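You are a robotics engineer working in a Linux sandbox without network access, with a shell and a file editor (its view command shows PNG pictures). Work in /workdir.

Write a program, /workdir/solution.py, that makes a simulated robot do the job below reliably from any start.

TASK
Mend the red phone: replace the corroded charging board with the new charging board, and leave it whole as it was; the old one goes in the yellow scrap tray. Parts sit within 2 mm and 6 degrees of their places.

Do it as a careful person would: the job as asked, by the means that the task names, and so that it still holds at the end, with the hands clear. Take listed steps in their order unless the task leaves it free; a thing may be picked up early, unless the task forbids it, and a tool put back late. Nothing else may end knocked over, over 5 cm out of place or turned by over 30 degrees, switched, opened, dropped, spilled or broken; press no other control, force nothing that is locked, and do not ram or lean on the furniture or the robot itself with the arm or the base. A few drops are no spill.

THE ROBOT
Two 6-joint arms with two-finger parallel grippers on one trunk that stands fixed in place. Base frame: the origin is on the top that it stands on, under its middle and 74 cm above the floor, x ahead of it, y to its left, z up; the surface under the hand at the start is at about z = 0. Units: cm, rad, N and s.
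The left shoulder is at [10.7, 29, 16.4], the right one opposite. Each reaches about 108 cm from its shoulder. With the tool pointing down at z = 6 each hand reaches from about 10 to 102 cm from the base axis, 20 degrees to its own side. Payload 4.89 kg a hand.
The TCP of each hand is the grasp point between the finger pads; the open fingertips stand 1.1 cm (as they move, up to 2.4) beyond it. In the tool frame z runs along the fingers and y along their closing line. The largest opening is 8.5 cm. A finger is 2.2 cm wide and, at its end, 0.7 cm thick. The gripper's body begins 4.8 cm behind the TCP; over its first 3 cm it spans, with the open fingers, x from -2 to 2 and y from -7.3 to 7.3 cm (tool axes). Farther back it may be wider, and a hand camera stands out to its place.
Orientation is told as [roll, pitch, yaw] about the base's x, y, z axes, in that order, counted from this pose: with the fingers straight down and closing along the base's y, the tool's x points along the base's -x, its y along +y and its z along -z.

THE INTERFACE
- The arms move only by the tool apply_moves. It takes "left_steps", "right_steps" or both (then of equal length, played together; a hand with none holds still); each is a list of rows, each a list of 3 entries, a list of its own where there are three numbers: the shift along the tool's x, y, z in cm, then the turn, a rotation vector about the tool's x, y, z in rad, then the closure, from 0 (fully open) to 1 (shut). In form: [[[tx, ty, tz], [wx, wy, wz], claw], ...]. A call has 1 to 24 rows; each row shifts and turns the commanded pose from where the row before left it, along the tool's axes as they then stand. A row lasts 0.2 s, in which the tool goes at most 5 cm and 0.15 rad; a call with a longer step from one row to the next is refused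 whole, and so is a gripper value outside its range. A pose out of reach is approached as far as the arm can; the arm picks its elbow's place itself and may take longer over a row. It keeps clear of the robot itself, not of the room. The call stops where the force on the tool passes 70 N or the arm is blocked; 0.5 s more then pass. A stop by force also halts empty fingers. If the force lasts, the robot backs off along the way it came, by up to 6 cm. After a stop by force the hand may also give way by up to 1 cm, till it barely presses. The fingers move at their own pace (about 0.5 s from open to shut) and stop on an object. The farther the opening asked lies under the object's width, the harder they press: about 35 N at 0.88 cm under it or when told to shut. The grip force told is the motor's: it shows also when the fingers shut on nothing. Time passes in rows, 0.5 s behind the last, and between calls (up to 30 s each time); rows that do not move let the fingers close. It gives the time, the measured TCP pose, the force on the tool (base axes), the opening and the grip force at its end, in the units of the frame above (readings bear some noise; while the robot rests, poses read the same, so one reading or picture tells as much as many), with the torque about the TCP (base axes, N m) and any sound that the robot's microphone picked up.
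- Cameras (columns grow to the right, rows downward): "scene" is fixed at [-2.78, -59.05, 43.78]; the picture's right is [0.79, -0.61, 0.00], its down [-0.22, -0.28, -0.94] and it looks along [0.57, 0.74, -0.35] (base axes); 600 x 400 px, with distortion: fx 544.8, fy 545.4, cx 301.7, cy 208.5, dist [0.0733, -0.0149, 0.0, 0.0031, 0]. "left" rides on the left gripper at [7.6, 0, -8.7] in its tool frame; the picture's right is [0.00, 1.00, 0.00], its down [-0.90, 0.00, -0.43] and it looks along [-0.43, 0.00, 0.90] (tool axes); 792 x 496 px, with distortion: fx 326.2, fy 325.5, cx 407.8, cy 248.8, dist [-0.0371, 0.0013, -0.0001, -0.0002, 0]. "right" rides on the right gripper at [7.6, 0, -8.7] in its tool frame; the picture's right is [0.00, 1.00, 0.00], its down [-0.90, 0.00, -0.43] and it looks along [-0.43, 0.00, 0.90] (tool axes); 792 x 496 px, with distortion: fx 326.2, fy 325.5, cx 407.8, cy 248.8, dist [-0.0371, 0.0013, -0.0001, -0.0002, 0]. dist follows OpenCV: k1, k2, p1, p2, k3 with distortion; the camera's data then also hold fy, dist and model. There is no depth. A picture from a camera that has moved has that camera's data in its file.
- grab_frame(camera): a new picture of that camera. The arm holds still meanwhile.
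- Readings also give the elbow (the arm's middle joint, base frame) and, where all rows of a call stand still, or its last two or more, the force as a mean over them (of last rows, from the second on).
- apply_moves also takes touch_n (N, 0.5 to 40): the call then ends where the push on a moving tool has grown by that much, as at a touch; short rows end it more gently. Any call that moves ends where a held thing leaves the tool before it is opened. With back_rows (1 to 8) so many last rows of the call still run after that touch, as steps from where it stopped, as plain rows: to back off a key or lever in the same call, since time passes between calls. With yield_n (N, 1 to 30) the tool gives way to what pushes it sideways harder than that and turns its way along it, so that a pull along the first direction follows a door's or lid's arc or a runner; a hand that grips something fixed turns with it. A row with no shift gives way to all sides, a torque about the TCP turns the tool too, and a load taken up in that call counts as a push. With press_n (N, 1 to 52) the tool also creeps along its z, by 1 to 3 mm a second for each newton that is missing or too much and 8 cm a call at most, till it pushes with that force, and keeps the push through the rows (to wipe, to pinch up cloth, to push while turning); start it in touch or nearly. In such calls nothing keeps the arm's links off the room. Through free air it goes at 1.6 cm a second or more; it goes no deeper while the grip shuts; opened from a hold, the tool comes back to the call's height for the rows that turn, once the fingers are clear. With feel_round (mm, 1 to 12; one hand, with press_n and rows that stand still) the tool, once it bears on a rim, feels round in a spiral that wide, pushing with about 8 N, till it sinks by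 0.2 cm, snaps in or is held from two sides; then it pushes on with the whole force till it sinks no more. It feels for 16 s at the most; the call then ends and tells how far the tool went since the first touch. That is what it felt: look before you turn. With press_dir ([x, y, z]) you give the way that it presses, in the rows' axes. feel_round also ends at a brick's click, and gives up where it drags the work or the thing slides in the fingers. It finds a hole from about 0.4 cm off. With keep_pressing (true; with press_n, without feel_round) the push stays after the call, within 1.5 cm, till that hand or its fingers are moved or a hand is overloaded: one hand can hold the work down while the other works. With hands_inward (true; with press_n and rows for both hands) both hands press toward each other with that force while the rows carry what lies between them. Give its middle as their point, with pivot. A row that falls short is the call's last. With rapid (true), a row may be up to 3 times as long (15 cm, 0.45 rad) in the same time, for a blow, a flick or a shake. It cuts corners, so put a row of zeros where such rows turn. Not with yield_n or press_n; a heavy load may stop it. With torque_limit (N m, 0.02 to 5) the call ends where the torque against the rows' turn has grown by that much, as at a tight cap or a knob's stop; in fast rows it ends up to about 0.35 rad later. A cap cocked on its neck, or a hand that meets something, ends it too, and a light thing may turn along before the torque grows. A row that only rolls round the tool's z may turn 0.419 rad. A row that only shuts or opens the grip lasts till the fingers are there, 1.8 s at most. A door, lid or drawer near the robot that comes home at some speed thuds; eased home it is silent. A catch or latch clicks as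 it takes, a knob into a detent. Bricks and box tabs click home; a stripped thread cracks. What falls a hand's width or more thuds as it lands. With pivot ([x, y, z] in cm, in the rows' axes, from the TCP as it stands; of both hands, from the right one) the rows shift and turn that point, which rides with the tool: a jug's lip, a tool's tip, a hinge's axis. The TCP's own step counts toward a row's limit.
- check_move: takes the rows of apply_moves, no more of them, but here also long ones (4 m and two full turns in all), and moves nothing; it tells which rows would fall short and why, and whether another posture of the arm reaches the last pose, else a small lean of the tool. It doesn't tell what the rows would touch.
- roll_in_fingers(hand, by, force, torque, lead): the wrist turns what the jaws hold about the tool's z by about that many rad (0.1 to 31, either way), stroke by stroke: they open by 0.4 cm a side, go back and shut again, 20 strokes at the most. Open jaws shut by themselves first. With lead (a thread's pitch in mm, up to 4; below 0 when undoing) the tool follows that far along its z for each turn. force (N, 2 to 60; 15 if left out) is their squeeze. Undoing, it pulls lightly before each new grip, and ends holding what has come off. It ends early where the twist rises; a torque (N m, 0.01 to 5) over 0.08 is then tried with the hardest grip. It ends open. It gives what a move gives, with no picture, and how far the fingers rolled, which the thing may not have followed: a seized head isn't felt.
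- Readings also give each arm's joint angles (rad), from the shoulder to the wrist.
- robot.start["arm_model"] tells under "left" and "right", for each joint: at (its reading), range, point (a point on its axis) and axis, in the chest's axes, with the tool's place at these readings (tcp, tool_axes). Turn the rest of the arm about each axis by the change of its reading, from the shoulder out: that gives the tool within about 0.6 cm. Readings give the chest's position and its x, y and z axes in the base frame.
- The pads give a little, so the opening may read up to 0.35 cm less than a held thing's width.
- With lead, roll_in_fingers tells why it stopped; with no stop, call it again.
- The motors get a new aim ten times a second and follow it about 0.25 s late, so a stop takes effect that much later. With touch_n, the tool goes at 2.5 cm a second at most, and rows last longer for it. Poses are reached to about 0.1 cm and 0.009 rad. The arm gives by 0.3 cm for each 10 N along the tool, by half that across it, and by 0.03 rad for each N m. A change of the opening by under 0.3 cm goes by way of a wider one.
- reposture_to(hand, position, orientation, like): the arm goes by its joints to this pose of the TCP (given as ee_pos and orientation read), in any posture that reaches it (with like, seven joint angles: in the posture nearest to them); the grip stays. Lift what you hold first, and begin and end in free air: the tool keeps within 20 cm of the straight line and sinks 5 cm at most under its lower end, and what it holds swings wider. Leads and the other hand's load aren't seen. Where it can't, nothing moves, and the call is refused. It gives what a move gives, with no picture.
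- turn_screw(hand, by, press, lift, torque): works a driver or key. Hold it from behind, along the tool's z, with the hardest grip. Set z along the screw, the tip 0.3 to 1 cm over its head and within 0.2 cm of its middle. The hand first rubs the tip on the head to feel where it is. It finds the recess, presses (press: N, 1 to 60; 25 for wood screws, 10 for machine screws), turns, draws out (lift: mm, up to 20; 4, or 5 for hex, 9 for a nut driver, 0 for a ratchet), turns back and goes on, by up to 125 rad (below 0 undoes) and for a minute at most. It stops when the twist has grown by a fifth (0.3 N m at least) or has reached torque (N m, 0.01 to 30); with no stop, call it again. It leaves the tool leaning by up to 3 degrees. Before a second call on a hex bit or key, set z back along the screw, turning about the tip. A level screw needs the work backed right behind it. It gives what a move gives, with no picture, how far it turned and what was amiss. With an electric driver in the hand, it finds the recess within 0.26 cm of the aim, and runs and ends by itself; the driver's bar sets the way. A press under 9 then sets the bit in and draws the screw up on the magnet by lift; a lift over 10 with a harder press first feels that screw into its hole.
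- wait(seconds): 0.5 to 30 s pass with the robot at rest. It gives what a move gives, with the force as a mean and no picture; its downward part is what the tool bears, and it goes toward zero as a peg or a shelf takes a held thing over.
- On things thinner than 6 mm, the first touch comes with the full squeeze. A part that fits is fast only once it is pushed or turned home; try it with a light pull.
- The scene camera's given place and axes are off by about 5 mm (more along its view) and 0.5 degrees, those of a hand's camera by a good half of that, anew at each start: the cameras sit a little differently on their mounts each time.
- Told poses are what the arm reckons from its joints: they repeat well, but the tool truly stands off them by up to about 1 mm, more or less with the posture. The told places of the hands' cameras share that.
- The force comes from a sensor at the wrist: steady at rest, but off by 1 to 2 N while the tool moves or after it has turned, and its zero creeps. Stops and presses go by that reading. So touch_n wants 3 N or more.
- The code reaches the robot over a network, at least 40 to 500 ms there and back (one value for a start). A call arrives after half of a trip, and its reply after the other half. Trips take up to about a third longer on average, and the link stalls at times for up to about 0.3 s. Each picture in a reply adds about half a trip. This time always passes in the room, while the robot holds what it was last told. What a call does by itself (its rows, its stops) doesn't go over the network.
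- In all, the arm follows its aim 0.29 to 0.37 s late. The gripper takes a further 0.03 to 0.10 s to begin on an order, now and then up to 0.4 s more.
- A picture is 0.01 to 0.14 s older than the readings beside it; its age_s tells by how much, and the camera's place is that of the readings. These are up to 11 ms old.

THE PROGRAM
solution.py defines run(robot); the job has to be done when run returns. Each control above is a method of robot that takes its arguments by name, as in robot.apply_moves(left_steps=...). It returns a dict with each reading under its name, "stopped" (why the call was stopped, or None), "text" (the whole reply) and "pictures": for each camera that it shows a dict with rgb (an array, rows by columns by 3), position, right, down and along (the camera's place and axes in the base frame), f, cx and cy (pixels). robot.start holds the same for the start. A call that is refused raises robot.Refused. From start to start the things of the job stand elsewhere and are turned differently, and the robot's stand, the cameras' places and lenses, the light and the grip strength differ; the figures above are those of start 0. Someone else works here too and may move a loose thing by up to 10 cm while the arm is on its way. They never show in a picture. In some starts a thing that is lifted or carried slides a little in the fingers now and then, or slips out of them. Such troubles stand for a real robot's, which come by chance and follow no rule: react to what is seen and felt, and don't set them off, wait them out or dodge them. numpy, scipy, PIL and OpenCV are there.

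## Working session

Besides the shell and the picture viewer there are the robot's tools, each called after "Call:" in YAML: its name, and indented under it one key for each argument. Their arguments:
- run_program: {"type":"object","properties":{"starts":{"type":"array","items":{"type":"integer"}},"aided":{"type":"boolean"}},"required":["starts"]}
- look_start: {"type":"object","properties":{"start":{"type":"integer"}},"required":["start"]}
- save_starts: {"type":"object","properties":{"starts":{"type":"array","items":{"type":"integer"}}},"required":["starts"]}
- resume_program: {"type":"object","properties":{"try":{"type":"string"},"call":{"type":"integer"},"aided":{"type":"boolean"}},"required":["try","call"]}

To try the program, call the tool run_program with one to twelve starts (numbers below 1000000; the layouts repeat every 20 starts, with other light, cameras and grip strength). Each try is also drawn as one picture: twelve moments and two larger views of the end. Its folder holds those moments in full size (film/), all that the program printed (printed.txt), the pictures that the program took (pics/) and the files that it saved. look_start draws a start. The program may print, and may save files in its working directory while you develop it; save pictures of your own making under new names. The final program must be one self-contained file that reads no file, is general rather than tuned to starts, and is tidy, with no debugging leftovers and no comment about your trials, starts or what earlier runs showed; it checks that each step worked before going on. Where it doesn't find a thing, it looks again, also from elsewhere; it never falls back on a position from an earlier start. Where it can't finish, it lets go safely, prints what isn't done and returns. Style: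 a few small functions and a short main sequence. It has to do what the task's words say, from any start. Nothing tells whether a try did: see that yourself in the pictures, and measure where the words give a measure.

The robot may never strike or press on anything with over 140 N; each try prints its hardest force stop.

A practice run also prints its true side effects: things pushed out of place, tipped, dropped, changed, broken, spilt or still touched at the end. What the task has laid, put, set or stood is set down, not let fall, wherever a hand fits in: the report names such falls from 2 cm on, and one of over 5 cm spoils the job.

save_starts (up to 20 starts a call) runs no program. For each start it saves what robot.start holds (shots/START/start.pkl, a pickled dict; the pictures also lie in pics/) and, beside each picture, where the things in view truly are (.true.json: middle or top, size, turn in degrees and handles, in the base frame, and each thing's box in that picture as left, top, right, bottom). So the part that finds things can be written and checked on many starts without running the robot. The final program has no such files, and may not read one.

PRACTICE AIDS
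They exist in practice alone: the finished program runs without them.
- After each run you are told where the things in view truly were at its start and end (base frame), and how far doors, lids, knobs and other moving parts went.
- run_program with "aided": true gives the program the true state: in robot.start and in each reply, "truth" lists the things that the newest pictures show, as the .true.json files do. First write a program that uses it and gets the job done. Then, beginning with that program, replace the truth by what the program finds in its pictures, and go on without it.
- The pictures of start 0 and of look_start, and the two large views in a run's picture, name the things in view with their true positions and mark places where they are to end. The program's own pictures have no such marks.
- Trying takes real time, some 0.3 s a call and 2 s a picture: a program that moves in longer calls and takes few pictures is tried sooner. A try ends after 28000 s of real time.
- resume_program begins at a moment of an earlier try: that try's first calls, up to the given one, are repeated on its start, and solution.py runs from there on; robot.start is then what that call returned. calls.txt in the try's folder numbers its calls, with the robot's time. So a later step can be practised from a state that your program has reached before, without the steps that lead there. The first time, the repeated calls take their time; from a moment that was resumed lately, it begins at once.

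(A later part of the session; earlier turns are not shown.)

View /workdir/dev/o.png

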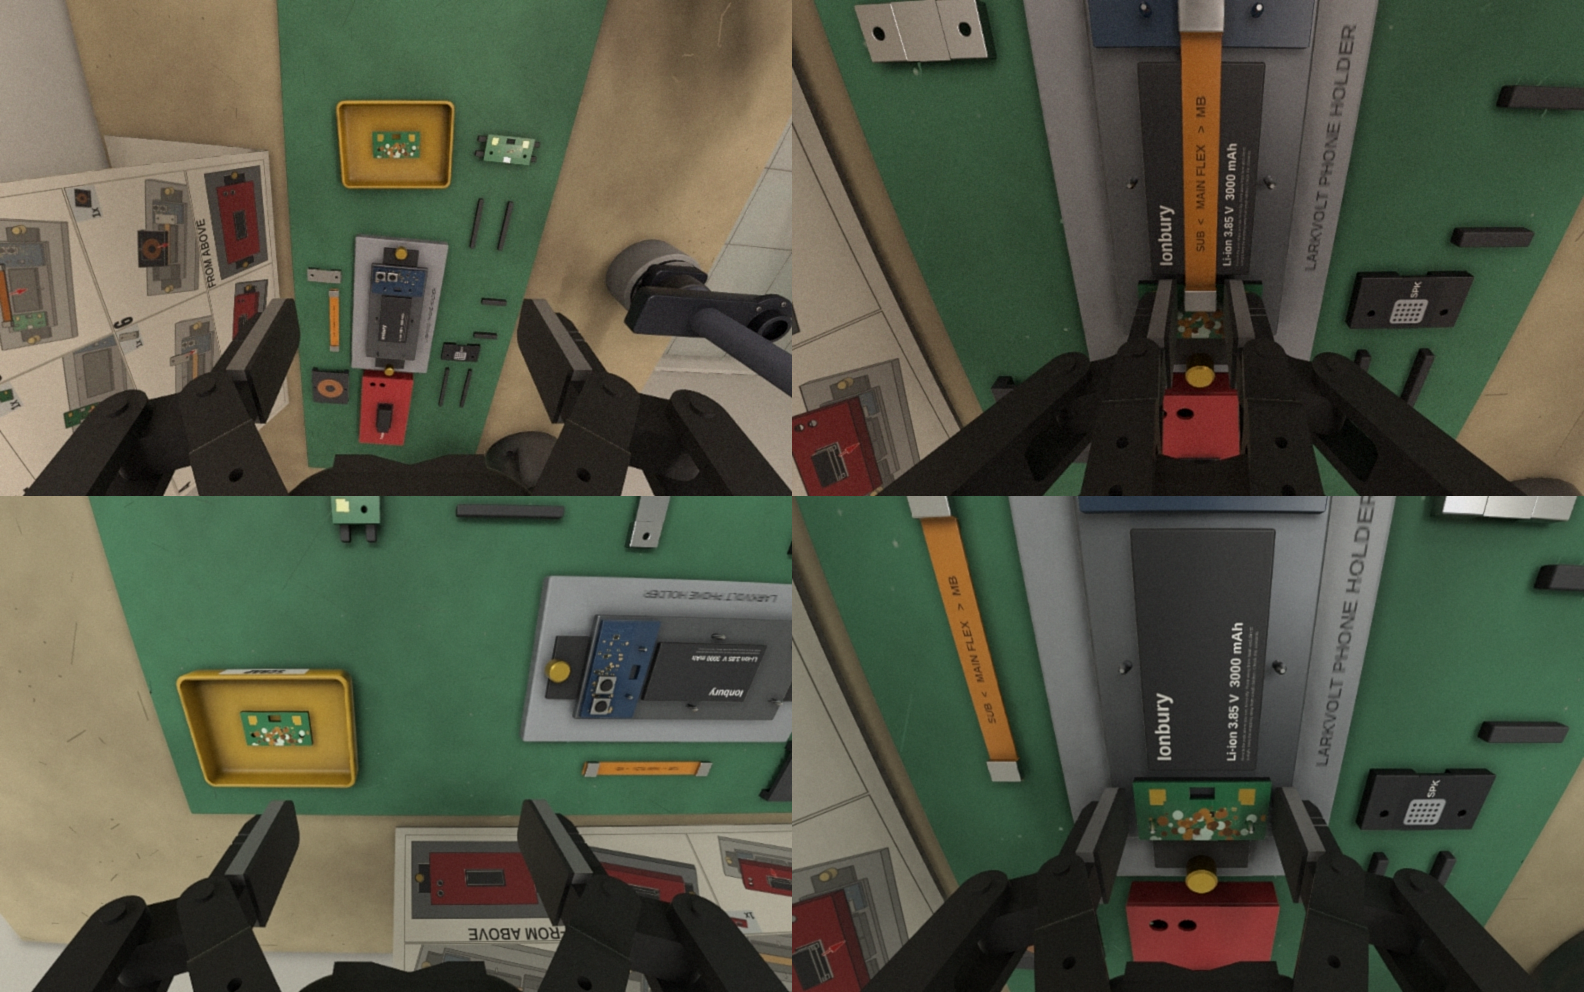

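```bash
cd /workdir && ls && ls dev && cat dev/main.py
```

```text
dev
pics
runs
shots
solution.py
start0
ba.py
ba1.pkl
ba1.py
ba2.py
dbg.py
e1.py
e2.py
e3.py
e4.py
e5.py
e6.py
e7.py
e8.py
e9.py
leaf0.png
leaf1.png
leaf2.png
leaf3.png
leaf4.png
leaf5.png
lib.py
main.py
new0.png
new1.png
o.png
o2.png
scenes0.png
scenes1.png
t1.py
t2.py
top0.png
top1.png
top2.png
v1.py
v2.py
vis.py
"""Mend the red phone: swap its corroded charging board for the new one.

One hand does the work. Its camera finds each part by fitting a model of the part's top face to
the pictures. The parts over the board are laid on the mat, and go back to where they were seen.

Lengths are in cm and poses are 4 x 4 matrices. A part's frame lies in the middle of its top face,
x across the phone, y toward the charging port, z up. The hand's frame lies at the TCP, x along
the closing line, y away from the camera, z up the fingers.
"""
import cv2
import numpy as np
from numpy.linalg import inv, norm
from scipy.spatial.transform import Rotation

MAT = 0.78          # height of the mat's face
SHELL_TOP = 4.16    # height of the clamped phone's back
CLEAR = 4.45        # height that clears all that lies on the mat while the phone is open
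PLAY = 0.7          # how much wider than a part the fingers open
TRIES = 8

TOOL_AXES = np.array([[0., -1, 0], [-1, 0, 0], [0, 0, -1]])     # hand axes <-> tool axes
MAT_RGB = np.array([63, 98, 73], np.float32)
COLOURS = {         # share of red, share of green, brightness
    'mat': (0.27, 0.42, 78), 'green': (0.23, 0.46, 68), 'red': (0.53, 0.24, 88),
    'yellow': (0.47, 0.375, 105), 'orange': (0.51, 0.33, 100), 'dark': (0.333, 0.333, 45),
    'silver': (0.333, 0.333, 135),
}

# How far a fit may shift and turn a pose: x, y, z, and about x, y, z.
LEVEL = (1, 1, 0.5, 0.004, 0.004, 0.2)
FREE = (1, 1, 1, 0.1, 0.1, 0.2)
HELD = (0.1, 0.5, 0.3, 0.05, 0.01, 0.02)
CLAMPED = (1, 1, 0.05, 0.001, 0.001, 0.2)
MOUNT = (0.3, 0.3, 0.3, 0.006, 0.006, 0.006)


class Mishap(Exception):
    """A step did not work, and may be tried again."""


class Stuck(Exception):
    """The job cannot be finished."""


# ---------------------------------------------------------------- poses

def pose(x=0.0, y=0.0, z=0.0, roll=0.0, pitch=0.0, yaw=0.0):
    m = np.eye(4)
    m[:3, :3] = Rotation.from_euler('xyz', [roll, pitch, yaw]).as_matrix()
    m[:3, 3] = x, y, z
    return m


def numbers(m):
    return np.r_[m[:3, 3], Rotation.from_matrix(m[:3, :3]).as_euler('xyz')]


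def between(a, b):
    """Pose b as seen from pose a, in six numbers."""
    return numbers(inv(a) @ b)


def levelled(m):
    return pose(*m[:3, 3], yaw=numbers(m)[5])


def raised(m, dz):
    return pose(z=dz) @ m


def placed(m, points):
    return points @ m[:3, :3].T + m[:3, 3]


def fingertip(gap):
    """How far the fingertips stand beyond the TCP at an opening."""
    return np.sqrt(5.749 ** 2 - (gap / 2 - 0.55) ** 2) - 3.3


# ---------------------------------------------------------------- the parts

class Patch:
    """A rectangle of one colour on a part's top; a disc if only one half size is given."""

    def __init__(self, colour, x, y, half_x, half_y=None, z=0.0, sharp=True):
        self.colour, self.middle, self.sharp = colour, np.array([x, y, z]), sharp
        self.round, self.half = half_y is None, np.array([half_x, half_y or half_x])

    def covers(self, points, margin):
        d = abs(points - self.middle)[:, :2]
        return norm(d, axis=1) < self.half[0] + margin if self.round else (d < self.half + margin).all(1)

    def rim(self):
        """Rows of x, y, z and the angle of the outward normal."""
        if self.round:
            a = np.linspace(0, 2 * np.pi, int(np.clip(20 * self.half[0], 8, 28)), endpoint=False)
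            rows = np.c_[self.half * np.c_[np.cos(a), np.sin(a)], 0 * a, a]
        else:
            xs, ys = (np.linspace(0.13 - h, h - 0.13, int(np.clip(6 * h, 3, 14))) for h in self.half)
            rows = np.array([(s * self.half[0], y, 0, np.arctan2(0, s)) for s in (1, -1) for y in ys]
                            + [(x, s * self.half[1], 0, s * np.pi / 2) for s in (1, -1) for x in xs])
        return rows + np.r_[self.middle, 0]

    def inside(self):
        xs, ys = (np.linspace(-h, h, int(np.clip(2.5 * h, 1, 5)) + 2)[1:-1] for h in self.half)
        points = self.middle + [(x, y, 0) for x in xs for y in ys]
        return points[self.covers(points, -0.1)]


class Part:
    """A thing's looks and build, and what is known of where it is.

    patches: its top face, later patches lying over earlier ones. height: from top to underside.
    seat: its y and z in the shell's frame. entry: how far it goes down over its pins or rim.
    grip: the y and the width where it is gripped, and how far under its top the fingertips go.
    presses: the y and z of the points where it is pressed home.
    """

    def __init__(self, name, patches, height, seat=None, entry=None, grip=(0, 0, 0),
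                 presses=((0, 0),), two_way=False, corroded=None):
        self.name, self.height, self.entry, self.presses = name, height, entry, presses
        self.grip_y, self.width, self.depth = grip
        self.place = seat and pose(0, *seat)
        self.two_way, self.corroded = two_way, corroded
        self.half = np.max([abs(p.middle[:2]) + p.half for p in patches], axis=0)
        self.pose = self.seat = None
        self.known = False

        def open_to_view(rows, index):
            for patch in patches[index + 1:]:
                rows = rows[~patch.covers(rows[:, :3], 0.12)]
            return rows

        rims = [open_to_view(p.rim(), i) for i, p in enumerate(patches) if p.sharp]
        self.rim, self.facing = np.vstack(rims)[:, :3], np.vstack(rims)[:, 3]
        self.rim_colours = np.vstack([np.tile(COLOURS[p.colour], (len(r), 1))
                                      for p, r in zip((p for p in patches if p.sharp), rims)])
        spots = [(p.colour, open_to_view(p.inside(), i)) for i, p in enumerate(patches)]
        self.spots = {c: np.vstack([s for k, s in spots if k == c]) for c, s in spots if len(s)}

    def grasp(self, gap):
        """The hand's pose in the part's frame, with the fingers down at its sides."""
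        return pose(0, self.grip_y, fingertip(gap) - self.depth)


def pair(colour, x, *rest):
    return [Patch(colour, x, *rest), Patch(colour, -x, *rest)]


def charging_board(name, marks, corroded):
    patches = [Patch('green', 0, 0, 2.6, 1.4), Patch('dark', 0, -0.9, 0.475, 0.28),
               *pair('yellow', 1.7, -0.745, 0.312, 0.365), *marks]
    return Part(name, patches, 0.4, (6.1, -0.98), 1.0, (0, 5.2, 0.38), corroded=corroded)


def make_parts():
    """The parts that lie over the board from the top down, the two boards and the tray."""
    shell = Part('back shell', [Patch('red', 0, 0, 3.89, 8.07), Patch('dark', 0, 0.45, 1.2, 3, z=0.6, sharp=False),
                                Patch('dark', 2.33, -6.58, 0.48), Patch('dark', 0.84, -6.58, 0.48)],
                 1.7, (0, 0), 1.3, (0.4, 2.0, -0.15), presses=((0.4, 1.25),))
    coil = Part('coil', [Patch('dark', 0, 0, 2.84, 3.5), Patch('orange', 0, 0, 1.995), Patch('dark', 0, 0, 0.79)],
                1.0, (0.4, -0.36), 1.0, (0, 5.7, 0.8), two_way=True)
    cover = Part('connector cover', [Patch('silver', 0, 0, 2.195, 0.9), *pair('dark', 1.6, 0, 0.205)],
                 0.7, (-4.7, -0.28), 0.6, (0.2, 4.4, 0.65), two_way=True)
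    speaker = Part('speaker', [Patch('dark', 0, 0, 2.79, 1.55), Patch('silver', 0, 0.48, 0.855, 0.74)],
                   0.7, (6.05, -0.28), 0.6, (0, 5.6, 0.65))
    flex = Part('flex strip', [Patch('orange', 0, 0, 0.61, 4.6, z=-0.42), Patch('silver', 0, 4.89, 0.625, 0.49),
                               Patch('silver', 0, -4.89, 0.625, 0.49)],
                0.8, (0.265, -0.48), 0.3, (4.85, 1.28, 0.42), presses=((4.89, 0), (-4.89, 0)), two_way=True)
    old = charging_board('corroded board', [Patch('green', 0, 0.5, 2.4, 0.01, sharp=False)], True)
    new = charging_board('new board', [*pair('dark', 1.9, 0.5, 0.19), Patch('silver', 0, 1.085, 0.4, 0.28)], False)
    tray = Part('scrap tray', [Patch('yellow', 0, 0, 6, 4.5)], 2.2, two_way=True)
    return [shell, coil, cover, speaker, flex], old, new, tray


# ---------------------------------------------------------------- seeing

def likeness(rgb, colour):
    """From 0 to 1: how much each pixel looks like a colour of COLOURS."""
    red, green, bright = np.moveaxis(np.asarray(colour, np.float32), -1, 0)
    total = rgb.sum(-1) + 12
    off = (((rgb[..., 0] + 4) / total - red) / 0.06) ** 2 + (((rgb[..., 1] + 4) / total - green) / 0.045) ** 2
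    return np.exp(-0.5 * (off + (np.log(np.maximum(total, 1) / 3 / bright) / 0.5) ** 2))


def camera_pose(picture):
    m = np.eye(4)
    m[:3] = np.c_[picture['right'], picture['down'], picture['along'], picture['position']]
    return m


class View:
    """A picture of the hand's camera, its colours balanced on the green mat."""

    def __init__(self, hand, picture):
        self.hand, self.picture, self.gap = hand, picture, hand.gap
        self.at = camera_pose(picture) @ inv(hand.told_mount)
        rgb = cv2.GaussianBlur(picture['rgb'].astype(np.float32), (0, 0), 0.7)
        r, g, b = np.moveaxis(rgb, -1, 0)
        green = (g > 0.6 * (r + b)) & (g > 1.1 * r) & (g > 35)
        self.rgb = rgb * (MAT_RGB / np.median(rgb[green], axis=0) if green.mean() > 0.02 else 1)

    def pixels(self, points, tweak=np.eye(4)):
        p = self.picture
        x, y, z = np.moveaxis(placed(inv(self.at @ self.hand.mount @ tweak), points), -1, 0)
        x, y = (np.clip(c / np.maximum(z, 0.1), -2, 2) for c in (x, y))
        k1, k2, p1, p2, k3 = p['dist']
        r = x * x + y * y
        bend = 1 + r * (k1 + r * (k2 + r * k3))
        u = x * bend + 2 * p1 * x * y + p2 * (r + 2 * x * x)
        v = y * bend + 2 * p2 * x * y + p1 * (r + 2 * y * y)
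        return np.stack([p['f'] * u + p['cx'], p['fy'] * v + p['cy']], -1)

    def colours(self, pixels):
        return cv2.remap(self.rgb, pixels.astype(np.float32), None, cv2.INTER_LINEAR)

    def sees(self, points):
        """Which points are in the picture and not behind the fingers."""
        pixels, eye = self.pixels(points), self.hand.mount[:3, 3]
        framed = ((pixels > 4) & (pixels < np.array(self.rgb.shape[1::-1]) - (5, 30))).all(-1)
        x, y, z = np.moveaxis(placed(inv(self.at), points) - eye, -1, 0)
        y, z = np.maximum(y, 1e-3), np.minimum(z, -1e-3)
        enters = (-1.25 - eye[1]) / y
        leaves = np.minimum(np.minimum((1.1 - eye[1]) / y, (-fingertip(self.gap) - 0.1 - eye[2]) / z), 1)
        return framed & ((leaves < enters) | (abs(eye[0] + x * leaves) < self.gap / 2 + 0.06))

    def from_above(self, frame, radius, scale):
        """The x-y plane of a frame as a square picture, black where it is not seen."""
        steps = np.arange(-int(radius * scale), int(radius * scale) + 1) / scale
        x, y = np.meshgrid(steps, steps, indexing='ij')
        points = placed(frame, np.stack([x, y, 0 * x], -1))
        return self.colours(self.pixels(points)) * self.sees(points)[..., None], steps

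    def edges(self, part, at, reach):
        """For each point of a part's rim: the likeliest edge within reach pixels, its normal, its weight."""
        points = placed(at, part.rim)
        outward = np.c_[np.cos(part.facing), np.sin(part.facing), 0 * part.facing]
        pixels = self.pixels(points)
        along = self.pixels(placed(at, part.rim + 0.01 * np.cross((0, 0, 1), outward))) - pixels
        along /= norm(along, axis=1, keepdims=True) + 1e-9
        normal = along[:, ::-1] * (-1, 1)
        s = np.arange(-reach - 2, reach + 2.1, 0.25)
        line = pixels[:, None] + s[:, None] * normal[:, None]
        rgb = np.mean([self.colours(line + side * along[:, None]) for side in (-1.5, -0.5, 0.5, 1.5)], axis=0)
        step, s = norm(rgb[:, 10:-6] - rgb[:, 6:-10], axis=2), s[8:-8]
        step = cv2.GaussianBlur(step, (5, 1), 1)
        like = likeness(rgb, part.rim_colours[:, None])
        peak = (step >= np.roll(step, 1, 1)) & (step > np.roll(step, -1, 1)) & (abs(s) < reach)
        merit = peak * np.sqrt(step) * (0.15 + like[:, :-16] * (1 - 0.6 * like[:, 16:])) * np.exp(-(s / reach) ** 2)
        i, k = np.arange(len(points)), np.clip(merit.argmax(1), 1, len(s) - 2)
        a, b, c = step[i, k - 1], step[i, k], step[i, k + 1]
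        shift = s[k] + np.clip(0.125 * (a - c) / np.minimum(a - 2 * b + c, -1e-6), -0.2, 0.2)
        weight = np.clip((b - 2) / 8, 0, 1) * peak.any(1) * self.sees(points)
        return pixels + shift[:, None] * normal, normal, weight

    def shows(self, part, at):
        """From 0 to 1: how well the picture agrees with the part lying at a pose."""
        seen = self.sees(placed(at, part.rim))
        if seen.mean() < 0.3:
            return 0.0
        marks, _, weight = self.edges(part, at, 3)
        on_edge = weight * np.exp(-0.5 * norm(marks - self.pixels(placed(at, part.rim)), axis=1) ** 2)
        colours = [self.match(placed(at, spots), colour) for colour, spots in part.spots.items()]
        if part.corroded is not None and part.corroded != self.shows_corrosion(at):
            return 0.0
        return on_edge[seen].mean() * np.mean(colours) ** 0.5

    def match(self, points, colour):
        seen = points[self.sees(points)]
        return likeness(self.colours(self.pixels(seen[None])), COLOURS[colour]).mean() if len(seen) else 0.7

    def shows_corrosion(self, at):
        """Whether a board is spotted to both sides of its port, where a sound one is plain green."""
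        points = np.array([(s * x, y, 0) for s in (1, -1) for x in np.linspace(0.65, 1.45, 6)
                           for y in np.linspace(0.6, 1.2, 5)])
        rgb = self.colours(self.pixels(placed(at, points)[None]))[0]
        return bool(np.mean(rgb[:, 0] > 0.85 * rgb[:, 1]) > 0.15)


def fit(part, start, views, slack, reaches=(9, 6, 4, 3, 2, 2)):
    """Moves a pose till the part's rim lies on the edges in the views.

    With twelve slacks, the last six let the camera move on its mount. Gives both poses.
    """
    x, firm = np.zeros(len(slack)), 1 / np.square(slack)

    def misses(x):
        points = placed(start @ pose(*x[:6]), part.rim)
        return np.concatenate([((view.pixels(points, pose(*x[6:])) - marks) * normal).sum(1)
                               for view, (marks, normal, _) in zip(views, found)])

    for reach in reaches:
        found = [view.edges(part, start @ pose(*x[:6]), reach) for view in views]
        slopes = np.array([misses(x + 1e-4 * e) - misses(x) for e in np.eye(len(x))]) / 1e-4
        for softness in (reach / 2, reach / 3, reach / 4):
            miss = misses(x)
            weight = np.concatenate([w for _, _, w in found]) / (1 + (miss / softness) ** 2)
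            x -= np.linalg.solve(slopes * weight @ slopes.T + np.diag(firm), slopes @ (weight * miss) + firm * x)
    return start @ pose(*x[:6]), pose(*x[6:])


def best_fit(part, guesses, views, slack):
    """The fit that the views bear out best, or None if they bear out none."""
< truncated lines 347-372 >
...f)
    scale = min(6, 32 / size)
    pad, found = int(size * scale) + 1, []

    def mean_at(maps, points, yaw):
        cells = np.rint(placed(pose(yaw=yaw), points)[:, :2] * scale).astype(int) + pad
        return sum(m[i:i + len(m) - 2 * pad, j:j + len(m) - 2 * pad] for m, (i, j) in zip(maps, cells)) / len(cells)

    for z in MAT + part.height + np.array([0, 1, 2, 3]):
        image, steps = view.from_above(pose(*centre, z), radius + size, scale)
        edges, steps = edge_maps(image), steps[pad:-pad]
        colours = {c: likeness(image, COLOURS[c]) for c in part.spots}
        best, best_yaw = np.zeros((2, len(steps), len(steps)), np.float32)
        for yaw in np.arange(0, np.pi if part.two_way else 2 * np.pi, 1.8 / (size * scale)):
            bins = np.rint((part.facing + yaw) / np.pi * len(edges)).astype(int) % len(edges)
            score = mean_at([edges[b] for b in bins], part.rim, yaw)
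            for colour, spots in part.spots.items():
                score *= (0.05 + mean_at([colours[colour]] * len(spots), spots, yaw)) ** (1 / len(colours))
            best_yaw[score > best] = yaw
            best = np.maximum(best, score)
        peaks = best * (best == cv2.dilate(best, np.ones((9, 9))))
        for i, j in zip(*np.unravel_index(np.argsort(-peaks, axis=None)[:3], peaks.shape)):
            found.append((peaks[i, j], pose(centre[0] + steps[i], centre[1] + steps[j], z, yaw=best_yaw[i, j])))
    return [at for _, at in sorted(found, key=lambda f: -f[0])[:8]]


# ---------------------------------------------------------------- the hand

class Hand:
    def __init__(self, robot, side):
        self.robot, self.side = robot, side
        self.held = self.hold = None        # the part in the fingers, and its pose in the hand's frame
        self.claw, self.snapped = 0.0, False
        self.note(robot.start)
        self.told_mount = self.mount = inv(self.pose) @ camera_pose(robot.start['pictures'][side])

    def note(self, reply):
        self.pose = pose(*reply[self.side + '_ee_pos'], *reply[self.side + '_orientation']) @ pose(yaw=-np.pi / 2)
        self.gap, self.wrist = reply[self.side + '_finger_gap'], reply[self.side + '_joint angles'][-1]
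        self.snapped |= 'snap' in str(reply.get('heard'))

    def send(self, steps, **options):
        """Plays steps of six numbers and a closure. Tells whether the call was stopped."""
        rows = [[(TOOL_AXES @ s[:3]).tolist(), (TOOL_AXES @ s[3:6]).tolist(), float(s[6])] for s in steps]
        reply = self.robot.apply_moves(**{self.side + '_steps': rows}, **options)
        self.note(reply)
        if self.held:
            part = self.held
            part.pose = self.pose @ self.hold
            if self.gap < part.width - 0.45 or 'left the tool' in str(reply['stopped']):
                self.held = None
                raise Mishap('it slipped out of the fingers')
        return bool(reply['stopped'])

    def move(self, goal, gap=None, step=3.5, share=1.0, **options):
        """Goes straight to a pose, turning the way the wrist can. Tells whether it was stopped."""
        if gap is not None:
            self.claw = 1 - gap / 8.5
        start = numbers(self.pose)
        change = numbers(goal) - start
        change[5] = self.wrist - (self.wrist - change[5] + np.pi) % (2 * np.pi) + np.pi
        count = int(max(norm(change[:3]) / step, norm(change[3:]) / 0.13)) + 1
        path = [pose(*(start + share * change * i / count)) for i in range(count + 1)]
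        steps = [np.r_[m[:3, 3], Rotation.from_matrix(m[:3, :3]).as_rotvec(), self.claw]
                 for m in (inv(a) @ b for a, b in zip(path, path[1:]))]
        return any(self.send(steps[i:i + 24], **options) for i in range(0, count, 24))

    def go(self, goal, gap=None, step=3.5):
        """A move through free air."""
        if self.move(goal, gap, step) or norm(between(self.pose, goal)[:3]) > 1.5:
            raise Mishap('the arm did not get there')

    def settle(self, goal):
        """Goes to a pose and trims away what the motors leave over."""
        self.go(goal, step=1.5)
        for _ in range(5):
            off = between(self.pose, goal)
            if norm(off[:2]) < 0.03 and abs(off[2]) < 0.1 and norm(off[3:]) < 0.006:
                break
            self.move(goal, share=0.6)

    def feel_down(self, goal, beyond, force):
        """Creeps to a pose and a little beyond, till it touches. Tells how far above the pose it ends."""
        self.move(goal @ pose(z=-beyond), step=0.11, touch_n=force)
        return between(goal, self.pose)[2]

    def press(self, force):
        self.send([np.r_[np.zeros(6), self.claw]] * 4, press_n=force)

    def fingers(self, *gaps):
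        self.claw = 1 - gaps[-1] / 8.5
        self.send([np.r_[np.zeros(6), 1 - gap / 8.5] for gap in gaps])

    def rise(self):
        """Goes straight up till the fingertips, and what they hold, clear the things on the mat."""
        lowest = self.pose[2, 3] - fingertip(self.gap) - (0 if self.held else 1.5)
        if self.held:
            corners = np.array([(*(self.held.half * (i, j)), -self.held.height) for i in (1, -1) for j in (1, -1)])
            lowest = min(lowest, placed(self.held.pose, corners)[:, 2].min())
        if lowest < CLEAR:
            self.go(raised(self.pose, CLEAR - lowest), step=0.5 if self.held else 1.2)

    def release(self):
        part, self.held = self.held, None
        self.fingers(part.width + PLAY)
        self.rise()

    def look(self):
        return View(self, self.robot.grab_frame(camera=self.side)['pictures'][self.side])

    def look_at(self, point, height, yaw, lean=0.2):
        """A view from a height above the mat; lean tells how far behind the point the camera stands."""
        eye = pose(*point, MAT + height, yaw=yaw) @ pose(y=-lean * height)
        self.go(eye @ pose(*-self.mount[:3, 3]), gap=None if self.held else 8.5, step=4.5)
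        return self.look()


# ---------------------------------------------------------------- finding

def turned_like(part, at, other):
    """Of the two poses that look the same for a two-way part, the one turned more like another."""
    flip = part.two_way and at[:3, 0] @ other[:3, 0] < 0
    return at @ pose(yaw=np.pi) if flip else at


def locate(hand, part):
    """Searches for a part, from where it was last thought to be outward, and measures its pose."""
    last = part.pose
    centre, yaw = last[:2, 3], numbers(hand.pose)[5]
    for x, y, height in ((0, 0, 24), (0, 0, 38), (0, -20, 38), (0, 20, 38), (-8, -10, 26), (0, -35, 38)):
        point = np.clip(centre + (x, y), (20, -35), (48, 40))
        view = hand.look_at(point, height, yaw)
        rough = best_fit(part, search(view, part, point, 0.8 * height), [view], FREE)
        if rough is None:
            continue
        height = 16 + 0.6 * norm(part.half)
        views = [hand.look_at(rough[:2, 3], height, yaw, lean) for lean in (0.45, 0.05)]
        exact = best_fit(part, [rough] + search(views[1], part, rough[:2, 3], 2), views, FREE)
        if exact is not None:
            exact = turned_like(part, exact, last)
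            part.pose, part.known = levelled(exact) if exact[2, 2] > np.cos(0.04) else exact, True
            return views
    raise Stuck(f'the {part.name} is nowhere to be seen')


def find_phone(hand, shell):
    """Finds the closed phone, and measures on it how the camera sits on its mount."""
    shell.pose = pose(38, 5)
    views = locate(hand, shell)
    phone = levelled(shell.pose)
    phone[2, 3] = SHELL_TOP
    for spot in (pose(0, 0, 6, yaw=-1.5), pose(0, 1, 7, roll=0.3), pose(0, 1, 6, yaw=0.9), pose(0, 2, 5)):
        hand.go(phone @ spot)
        views.append(hand.look())
    for reaches in ((12, 8), (6, 4), (3, 2), (2,)):
        phone, tweak = fit(shell, phone, views, CLAMPED + MOUNT, reaches)
        hand.mount = hand.mount @ tweak
    if min(view.shows(shell, phone) for view in views) < 0.4:
        raise Mishap('the views of the phone do not agree')
    shell.pose = shell.seat = levelled(phone)


def free_spot(hand, part):
    """The pose on bare mat nearest to a part's seat with room for it and the fingers."""
    scale, frame = 3, levelled(part.seat)
    frame[2, 3] = MAT
    view = hand.look_at(placed(frame, np.array([0, 8, 0]))[:2], 40, numbers(frame)[5])
    image, steps = view.from_above(frame, 36, scale)
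    bare = (likeness(cv2.medianBlur(image, 3), COLOURS['mat']) > 0.4).astype(np.uint8)
    room = np.maximum(part.half + 1.0, (part.width / 2 + 1.6, 0))
    free = cv2.erode(bare, np.ones(2 * np.rint(room * scale).astype(int) + 1), borderValue=0)
    if not free.any():
        raise Mishap('no free spot was seen on the mat')
    spots = steps[np.argwhere(free)]
    return frame @ pose(*spots[norm(spots, axis=1).argmin()], part.height)


# ---------------------------------------------------------------- handling

def seen_at(hand, part, at):
    """The pose of a part that should be close to a given one, from a new picture."""
    found = best_fit(part, around(at), [hand.look()], LEVEL)
    if found is None:
        raise Mishap('it is not where it was expected')
    return found


def pick(hand, part):
    """Grips a part by its sides and lifts it clear. Gives the pose in which it lay."""
    if not part.known:
        locate(hand, part)
    part.known, gap = False, part.width + PLAY
    goal = part.pose @ part.grasp(gap)
    hand.go(raised(goal, max(2.0, CLEAR + 0.3 + fingertip(gap) - goal[2, 3])), gap)
    part.pose = seen_at(hand, part, part.pose)
    goal = part.pose @ part.grasp(gap)
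    hand.settle(goal @ pose(z=max(part.depth, 0) + 0.3))
    short = hand.feel_down(goal, 0.2, 4)
    if short > max(part.depth - 0.2, 0.3):
        raise Mishap('the fingers came down on something')
    hand.move(goal @ pose(z=max(short, -0.03) + 0.03 + fingertip(part.width) - fingertip(gap)))
    lay = part.pose = seen_at(hand, part, part.pose)
    hand.fingers(part.width + 0.3, part.width - 0.1, part.width - 1.0)
    if abs(hand.gap - part.width) > 0.3:
        raise Mishap('the fingers did not close on it')
    hand.held, hand.hold = part, inv(hand.pose) @ lay
    hand.rise()
    return lay


def carry(hand, target):
    """Takes the held part level to above a pose, as low as clears everything."""
    part = hand.held
    hand.go(raised(target, CLEAR + part.height - target[2, 3]) @ inv(hand.hold), step=3)


def set_down(hand, target):
    part = hand.held
    carry(hand, target)
    goal = target @ inv(hand.hold)
    if hand.move(raised(goal, 0.6), step=0.5, touch_n=5) or hand.feel_down(goal, 0.5, 4) > 0.4:
        raise Mishap('something lies where it was to be set down')
    hand.release()
    part.pose, part.known = levelled(part.pose), True


def measure_hold(hand):
    """Looks how the held part lies in the fingers. Tells whether it is held well enough to be fitted."""
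    part, view = hand.held, hand.look()
    slid = [pose(0, y, z, roll) for y in (0, -0.3, 0.3) for z in (0, -0.25) for roll in (0, -0.1, 0.1)]
    found = best_fit(part, [view.at @ s @ hand.hold for s in slid], [view], HELD)
    if found is None:
        return False
    hand.hold = inv(view.at) @ found
    _, y, z, roll, _, _ = between(part.grasp(part.width), inv(hand.hold))
    return abs(y) < 0.5 and abs(roll) < 0.15 and z - 1.1 * abs(roll) > -0.6 * part.entry


def lower_into_seat(hand):
    """Lowers the held part over its pins, trying a little to each side where it stands on them."""
    part = hand.held
    for x, y in ((0, 0), (0, 0.08), (0, -0.08), (0.08, 0), (-0.08, 0), (0, 0.16), (0, -0.16)):
        goal = part.seat @ pose(x, y) @ inv(hand.hold)
        hand.settle(raised(goal, part.entry + 0.3))
        if hand.feel_down(goal, 0.3, 6) < 0.6 * part.entry:
            return hand.press(12)
        hand.rise()
        if not measure_hold(hand):
            break
    raise Mishap('it does not go into its seat')


def press_home(hand, part):
    """Presses on a part with the shut fingertips."""
    for y, z in part.presses:
        goal = part.seat @ pose(0, y, z + fingertip(0))
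        hand.go(raised(goal, 2), gap=0)
        hand.go(raised(goal, 0.7), step=1)
        hand.feel_down(goal, 0.3, 5)
        hand.press(14)
        hand.rise()


def is_seated(hand, part):
    hand.go(raised(part.seat @ part.grasp(8.5), 3.5), gap=8.5)
    found = best_fit(part, around(part.seat), [hand.look()], HELD)
    if found is None:
        return False
    off = between(part.seat, found)
    return norm(off[:2]) < 0.15 and abs(off[2]) + abs(off[3:5]) @ part.half[::-1] < 0.25


# ---------------------------------------------------------------- the steps

def take_out(hand, part):
    spot = free_spot(hand, part)
    if hand.held is None:
        seated = part.known and np.allclose(part.pose, part.seat)
        lay = pick(hand, part)
        part.seat = lay if seated else part.seat
    set_down(hand, spot)


def scrap(hand, board, tray):
    if hand.held is None:
        if not tray.known:
            locate(hand, tray)
        pick(hand, board)
    floor = levelled(tray.pose) @ pose(z=-1.8 + board.height)
    carry(hand, floor)
    set_down(hand, floor)


def put_in(hand, part):
    if hand.held is None:
        pick(hand, part)
    carry(hand, part.seat)
    if not measure_hold(hand):
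        set_down(hand, free_spot(hand, part))
        raise Mishap('it lay askew in the fingers')
    hand.snapped = False
    lower_into_seat(hand)
    hand.release()
    if not hand.snapped:
        press_home(hand, part)
    if not is_seated(hand, part):
        raise Mishap('it does not lie flat in its seat')


def persist(step, hand, part, *more):
    """Does a step, and after a mishap does it again."""
    for _ in range(TRIES):
        try:
            hand.rise()
            return step(hand, part, *more)
        except Mishap as mishap:
            print(f'{part.name}: {mishap}')
    raise Stuck(f'{step.__name__.replace("_", " ")} failed for the {part.name}')


def run(robot):
    hand, idle = Hand(robot, 'right'), Hand(robot, 'left')
    stack, old, new, tray = make_parts()
    idle.move(raised(idle.pose, 42 - idle.pose[2, 3]), step=4.5)
    idle.move(pose(36, 60, 45, yaw=-np.pi / 2), step=4.5)
    hand.move(raised(hand.pose, 34 - hand.pose[2, 3]), step=4.5)
    try:
        persist(find_phone, hand, stack[0])
        phone = stack[0].seat
        for part in stack + [old]:
            part.pose = part.seat = phone @ part.place
            part.known = True
        new.pose, tray.pose = phone @ pose(0, -20), phone @ pose(0, -20)
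        for part in stack:
            persist(take_out, hand, part)
        persist(scrap, hand, old, tray)
        new.seat = stack[3].seat @ inv(stack[3].place) @ new.place
        for part in [new] + stack[::-1]:
            persist(put_in, hand, part)
    except (Stuck, robot.Refused) as trouble:
        print('Not done:', trouble)
    hand.move(raised(hand.pose, 25 - hand.pose[2, 3]))
```

```bash
cd /workdir && cat dev/dbg.py && cat dev/t1.py && cat dev/t2.py && ls -d */ && ls runs 2>/dev/null
```

```text
# ================= practice logging (not part of the program)
import pickle as _pk, time as _tm, sys as _sys
np.set_printoptions(precision=3, suppress=True, linewidth=200)
_S = {'n': 0, 't': 0, 'truth': {}}
_TN = {'back shell': 'red back shell', 'coil': 'grey charging coil', 'connector cover': 'silver connector cover', 'speaker': 'black speaker module', 'flex strip': 'brown flex strip', 'corroded board': 'corroded charging board', 'new board': 'new charging board', 'scrap tray': 'yellow scrap tray'}
def _who(k=2):
    f = _sys._getframe(k); out = []
    while f and f.f_code.co_name != 'persist' and len(out) < 6:
        n = f.f_code.co_name
        if not n.startswith(('<', '_')) and n not in ('send', 'move', 'run'): out.append(n)
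        f = f.f_back
    return '/'.join(out[::-1])
class _Robot:
    def __init__(s, r): s.r, s.start, s.Refused, s.k = r, r.start, r.Refused, 0
    def apply_moves(s, **kw):
        r = s.r.apply_moves(**kw); s.k += 1; d = 'left' if 'left_steps' in kw else 'right'; _S['t'] = r['t']
        print(f"  #{s.k} {r['t']:.1f} {_who()} n={len(kw[d+'_steps'])}", r[d+'_ee_pos'], r[d+'_orientation'], 'F', r[d+'_wrist_force'], 'gap', r[d+'_finger_gap'], r[d+'_gripper_force'], r.get('heard') or '', (r['stopped'] or '')[11:75])
        return r
    def grab_frame(s, **kw):
        r = s.r.grab_frame(**kw); s.k += 1; _S['truth'] = {t['name']: t for t in r.get('truth', [])}
        return r
_look = Hand.look
def _look2(self):
    v = _look(self); _S['n'] += 1; v.n = _S['n']
    p = dict(v.picture); p['rgb'] = cv2.imencode('.png', p['rgb'])[1]
    _pk.dump({'pic': p, 'gap': v.gap, 'mount': self.mount, 'told': self.told_mount, 'who': _who(), 'truth': _S['truth']}, open(f'v{v.n:03d}.pkl', 'wb'))
    return v
Hand.look = _look2
_best = best_fit
def best_fit(part, guesses, views, slack):
    t0 = _tm.time(); at = _best(part, guesses, views, slack); t = _S['truth'].get(_TN[part.name])
    _pk.dump({'part': part.name, 'guesses': guesses, 'views': [v.n for v in views], 'slack': slack, 'at': at, 'who': _who(), 'mount': views[0].hand.mount}, open(f'f{views[-1].n:03d}.pkl', 'wb'))
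    print(f' FIT v{views[-1].n} {part.name} {_who()}', None if at is None else (numbers(at), [round(float(v.shows(part, at)), 2) for v in views], 'hand', between(views[-1].at, at)), t and ('TRUE', t['centre'], t['yaw'], t['tilt'], t['foot_top_z']), f'{_tm.time()-t0:.1f}s')
    return at
_persist = persist
def persist(step, hand, part, *more):
    print(f"== {step.__name__} {part.name} t={_S['t']}")
    r = _persist(step, hand, part, *more)
    if step.__name__ == 'find_phone': print('MOUNT', between(hand.told_mount, hand.mount), 'phone', numbers(part.seat))
    return r
_run = run
def run(robot):
    _run(_Robot(robot)); print('END t', _S['t'])
import sys,pickle,time,types; sys.path.insert(0,'dev')
from main import *
np.set_printoptions(precision=3, suppress=True, linewidth=200)
c,p=pickle.load(open('dev/ba1.pkl','rb'))
def old_view(f):
    d=pickle.load(open('runs/'+f+'.pkl','rb')); r=d['last']
    h=types.SimpleNamespace(gap=r['right_finger_gap'])
    hp=pose(*r['right_ee_pos'],*r['right_orientation'])@pose(yaw=-np.pi/2)
    h.told_mount=inv(hp)@camera_pose(d['pic']); h.mount=h.told_mount@pose(*c)
    return View(h,d['pic'])
stack,old,new,tray=make_parts(); shell,coil,cover,spk,flex=stack
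P=pose(p['X'],p['Y'],4.16)
if __name__=='__main__':
  print(old_view('004_start0/in0').hand.told_mount)
  for part,fs in ((shell,['003_start0/top0','003_start0/top2','004_start0/pre','004_start0/gripped']),(coil,['004_start0/in0','005_start0/coil_pre','005_start0/coil_grip']),(cover,['004_start0/in0','005_start0/cover_pre','005_start0/cover_grip']),(spk,['004_start0/in0','005_start0/spk_pre','005_start0/spk_grip']),(flex,['005_start0/c0','005_start0/c1','007_start0/p_grip']),(old,['008_start0/oabove','008_start0/o_pre','008_start0/o_grip']),(new,['003_start0/new0','008_start0/oabove']),(tray,['003_start0/top0'])):
    for f in fs:
        v=old_view(f); s=P@part.place if part.place is not None else P
        t0=time.time(); at=fit(part,s@pose(0.15,-0.2,0.1),[v],HELD if 0 else FREE)[0]; t1=time.time()
        g=search(v,part,P[:2,3],25); t2=time.time(); b=best_fit(part,g,[v],FREE)
        print(part.name,len(part.rim),f,between(s,at),round(v.shows(part,at),2),'| search',None if b is None else (between(s,b),round(float(v.shows(part,b)),2)),round(t1-t0,2),round(t2-t1,2))
from t1 import *
def draw(v,part,at,fx=4,half=110):
    uv=v.pixels(placed(at,part.rim)); m,n,w=v.edges(part,at,3); c=v.pixels(at[None,:3,3])[0].round().astype(int)
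    im=cv2.resize((255*np.clip(v.picture['rgb']/255.,0,1)**0.66).astype(np.uint8)[:,:,::-1],None,fx=fx,fy=fx,interpolation=cv2.INTER_CUBIC)
    for a,b,k,s in zip(uv,m,w,v.sees(placed(at,part.rim))):
        if s:
            cv2.circle(im,tuple(((a+.5)*fx).astype(int).tolist()),1,(255,0,255),-1); cv2.circle(im,tuple(((b+.5)*fx).astype(int).tolist()),3,(0,int(255*k),255-int(255*k)),1)
    im=cv2.copyMakeBorder(im,half*fx,half*fx,half*fx,half*fx,0); c=np.clip(c,0,[791,495])
    return im[c[1]*fx:(c[1]+2*half)*fx,c[0]*fx:(c[0]+2*half)*fx][::-1,::-1]
if __name__=='__main__':
  ims=[]
  for part,fs in ((coil,['005_start0/coil_pre','005_start0/coil_grip','005_start0/coil_up']),(cover,['005_start0/cover_pre','005_start0/cover_grip','005_start0/cover_up']),(spk,['005_start0/spk_pre','005_start0/spk_grip','005_start0/spk_up']),(flex,['007_start0/p_grip','007_start0/p_up']),(old,['008_start0/o_pre','008_start0/o_grip','008_start0/o_up'])):
    for f in fs:
        v=old_view(f); s=P@part.place
        if 'up' in f: s=v.at@h
        at=fit(part,s,[v],HELD)[0]; h=inv(v.at)@at
        print(part.name,f,between(s,at),round(v.shows(part,at),2),numbers(h))
        if 'grip' in f and part in(cover,spk): ims.append(draw(v,part,at))
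  cv2.imwrite('dev/o.png',np.hstack(ims))
dev/
pics/
runs/
shots/
start0/
002_start1
003_start0
004_start0
005_start0
006_start0
007_start0
008_start0
009_start0
010_start0
011_start1
011_start2
012_start1
```

```bash
cd /workdir && sed -n 272,312p dev/main.py; ls runs/011_start1 | head -50; ls runs/011_start1/film; ls runs/012_start1 | head
```

```text
    def shows_corrosion(self, at):
        """Whether a board is spotted to both sides of its port, where a sound one is plain green."""
        points = np.array([(s * x, y, 0) for s in (1, -1) for x in np.linspace(0.65, 1.45, 6)
                           for y in np.linspace(0.6, 1.2, 5)])
        rgb = self.colours(self.pixels(placed(at, points)[None]))[0]
        return bool(np.mean(rgb[:, 0] > 0.85 * rgb[:, 1]) > 0.15)


def fit(part, start, views, slack, reaches=(9, 6, 4, 3, 2, 2)):
    """Moves a pose till the part's rim lies on the edges in the views.

    With twelve slacks, the last six let the camera move on its mount. Gives both poses.
    """
    x, firm = np.zeros(len(slack)), 1 / np.square(slack)

    def misses(x):
        points = placed(start @ pose(*x[:6]), part.rim)
        return np.concatenate([((view.pixels(points, pose(*x[6:])) - marks) * normal).sum(1)
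                               for view, (marks, normal, _) in zip(views, found)])

    for reach in reaches:
        found = [view.edges(part, start @ pose(*x[:6]), reach) for view in views]
        slopes = np.array([misses(x + 1e-4 * e) - misses(x) for e in np.eye(len(x))]) / 1e-4
        for softness in (reach / 2, reach / 3, reach / 4):
            miss = misses(x)
            weight = np.concatenate([w for _, _, w in found]) / (1 + (miss / softness) ** 2)
            x -= np.linalg.solve(slopes * weight @ slopes.T + np.diag(firm), slopes @ (weight * miss) + firm * x)
    return start @ pose(*x[:6]), pose(*x[6:])


def best_fit(part, guesses, views, slack):
    """The fit that the views bear out best, or None if they bear out none."""
    fits = [fit(part, guess, views, slack)[0] for guess in guesses]
    merits = [min(view.shows(part, at) for view in views) for at in fits]
    if not fits or max(merits) < 0.4:
        return None
    return fits[int(np.argmax(merits))]


def around(at, shift=0.25):
    """A pose and some neighbours of it, to start fits from."""
calls.txt
f001.pkl
f003.pkl
f009.pkl
f010.pkl
f012.pkl
f013.pkl
f015.pkl
f016.pkl
f018.pkl
f019.pkl
f021.pkl
f022.pkl
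f023.pkl
f025.pkl
f026.pkl
f027.pkl
f028.pkl
f029.pkl
f030.pkl
f032.pkl
f033.pkl
f034.pkl
f035.pkl
f036.pkl
f037.pkl
f038.pkl
f039.pkl
f040.pkl
f041.pkl
f042.pkl
f043.pkl
f044.pkl
f045.pkl
f046.pkl
f047.pkl
f048.pkl
f049.pkl
f050.pkl
f051.pkl
f052.pkl
f053.pkl
f054.pkl
f055.pkl
f056.pkl
f057.pkl
f058.pkl
f059.pkl
f060.pkl
f061.pkl
00_0s.png
01_37s.png
02_72s.png
03_108s.png
04_152s.png
05_210s.png
06_263s.png
07_361s.png
08_498s.png
09_614s.png
10_720s.png
11_821s.png
calls.txt
film
film.png
pics
printed.txt
solution.py
```

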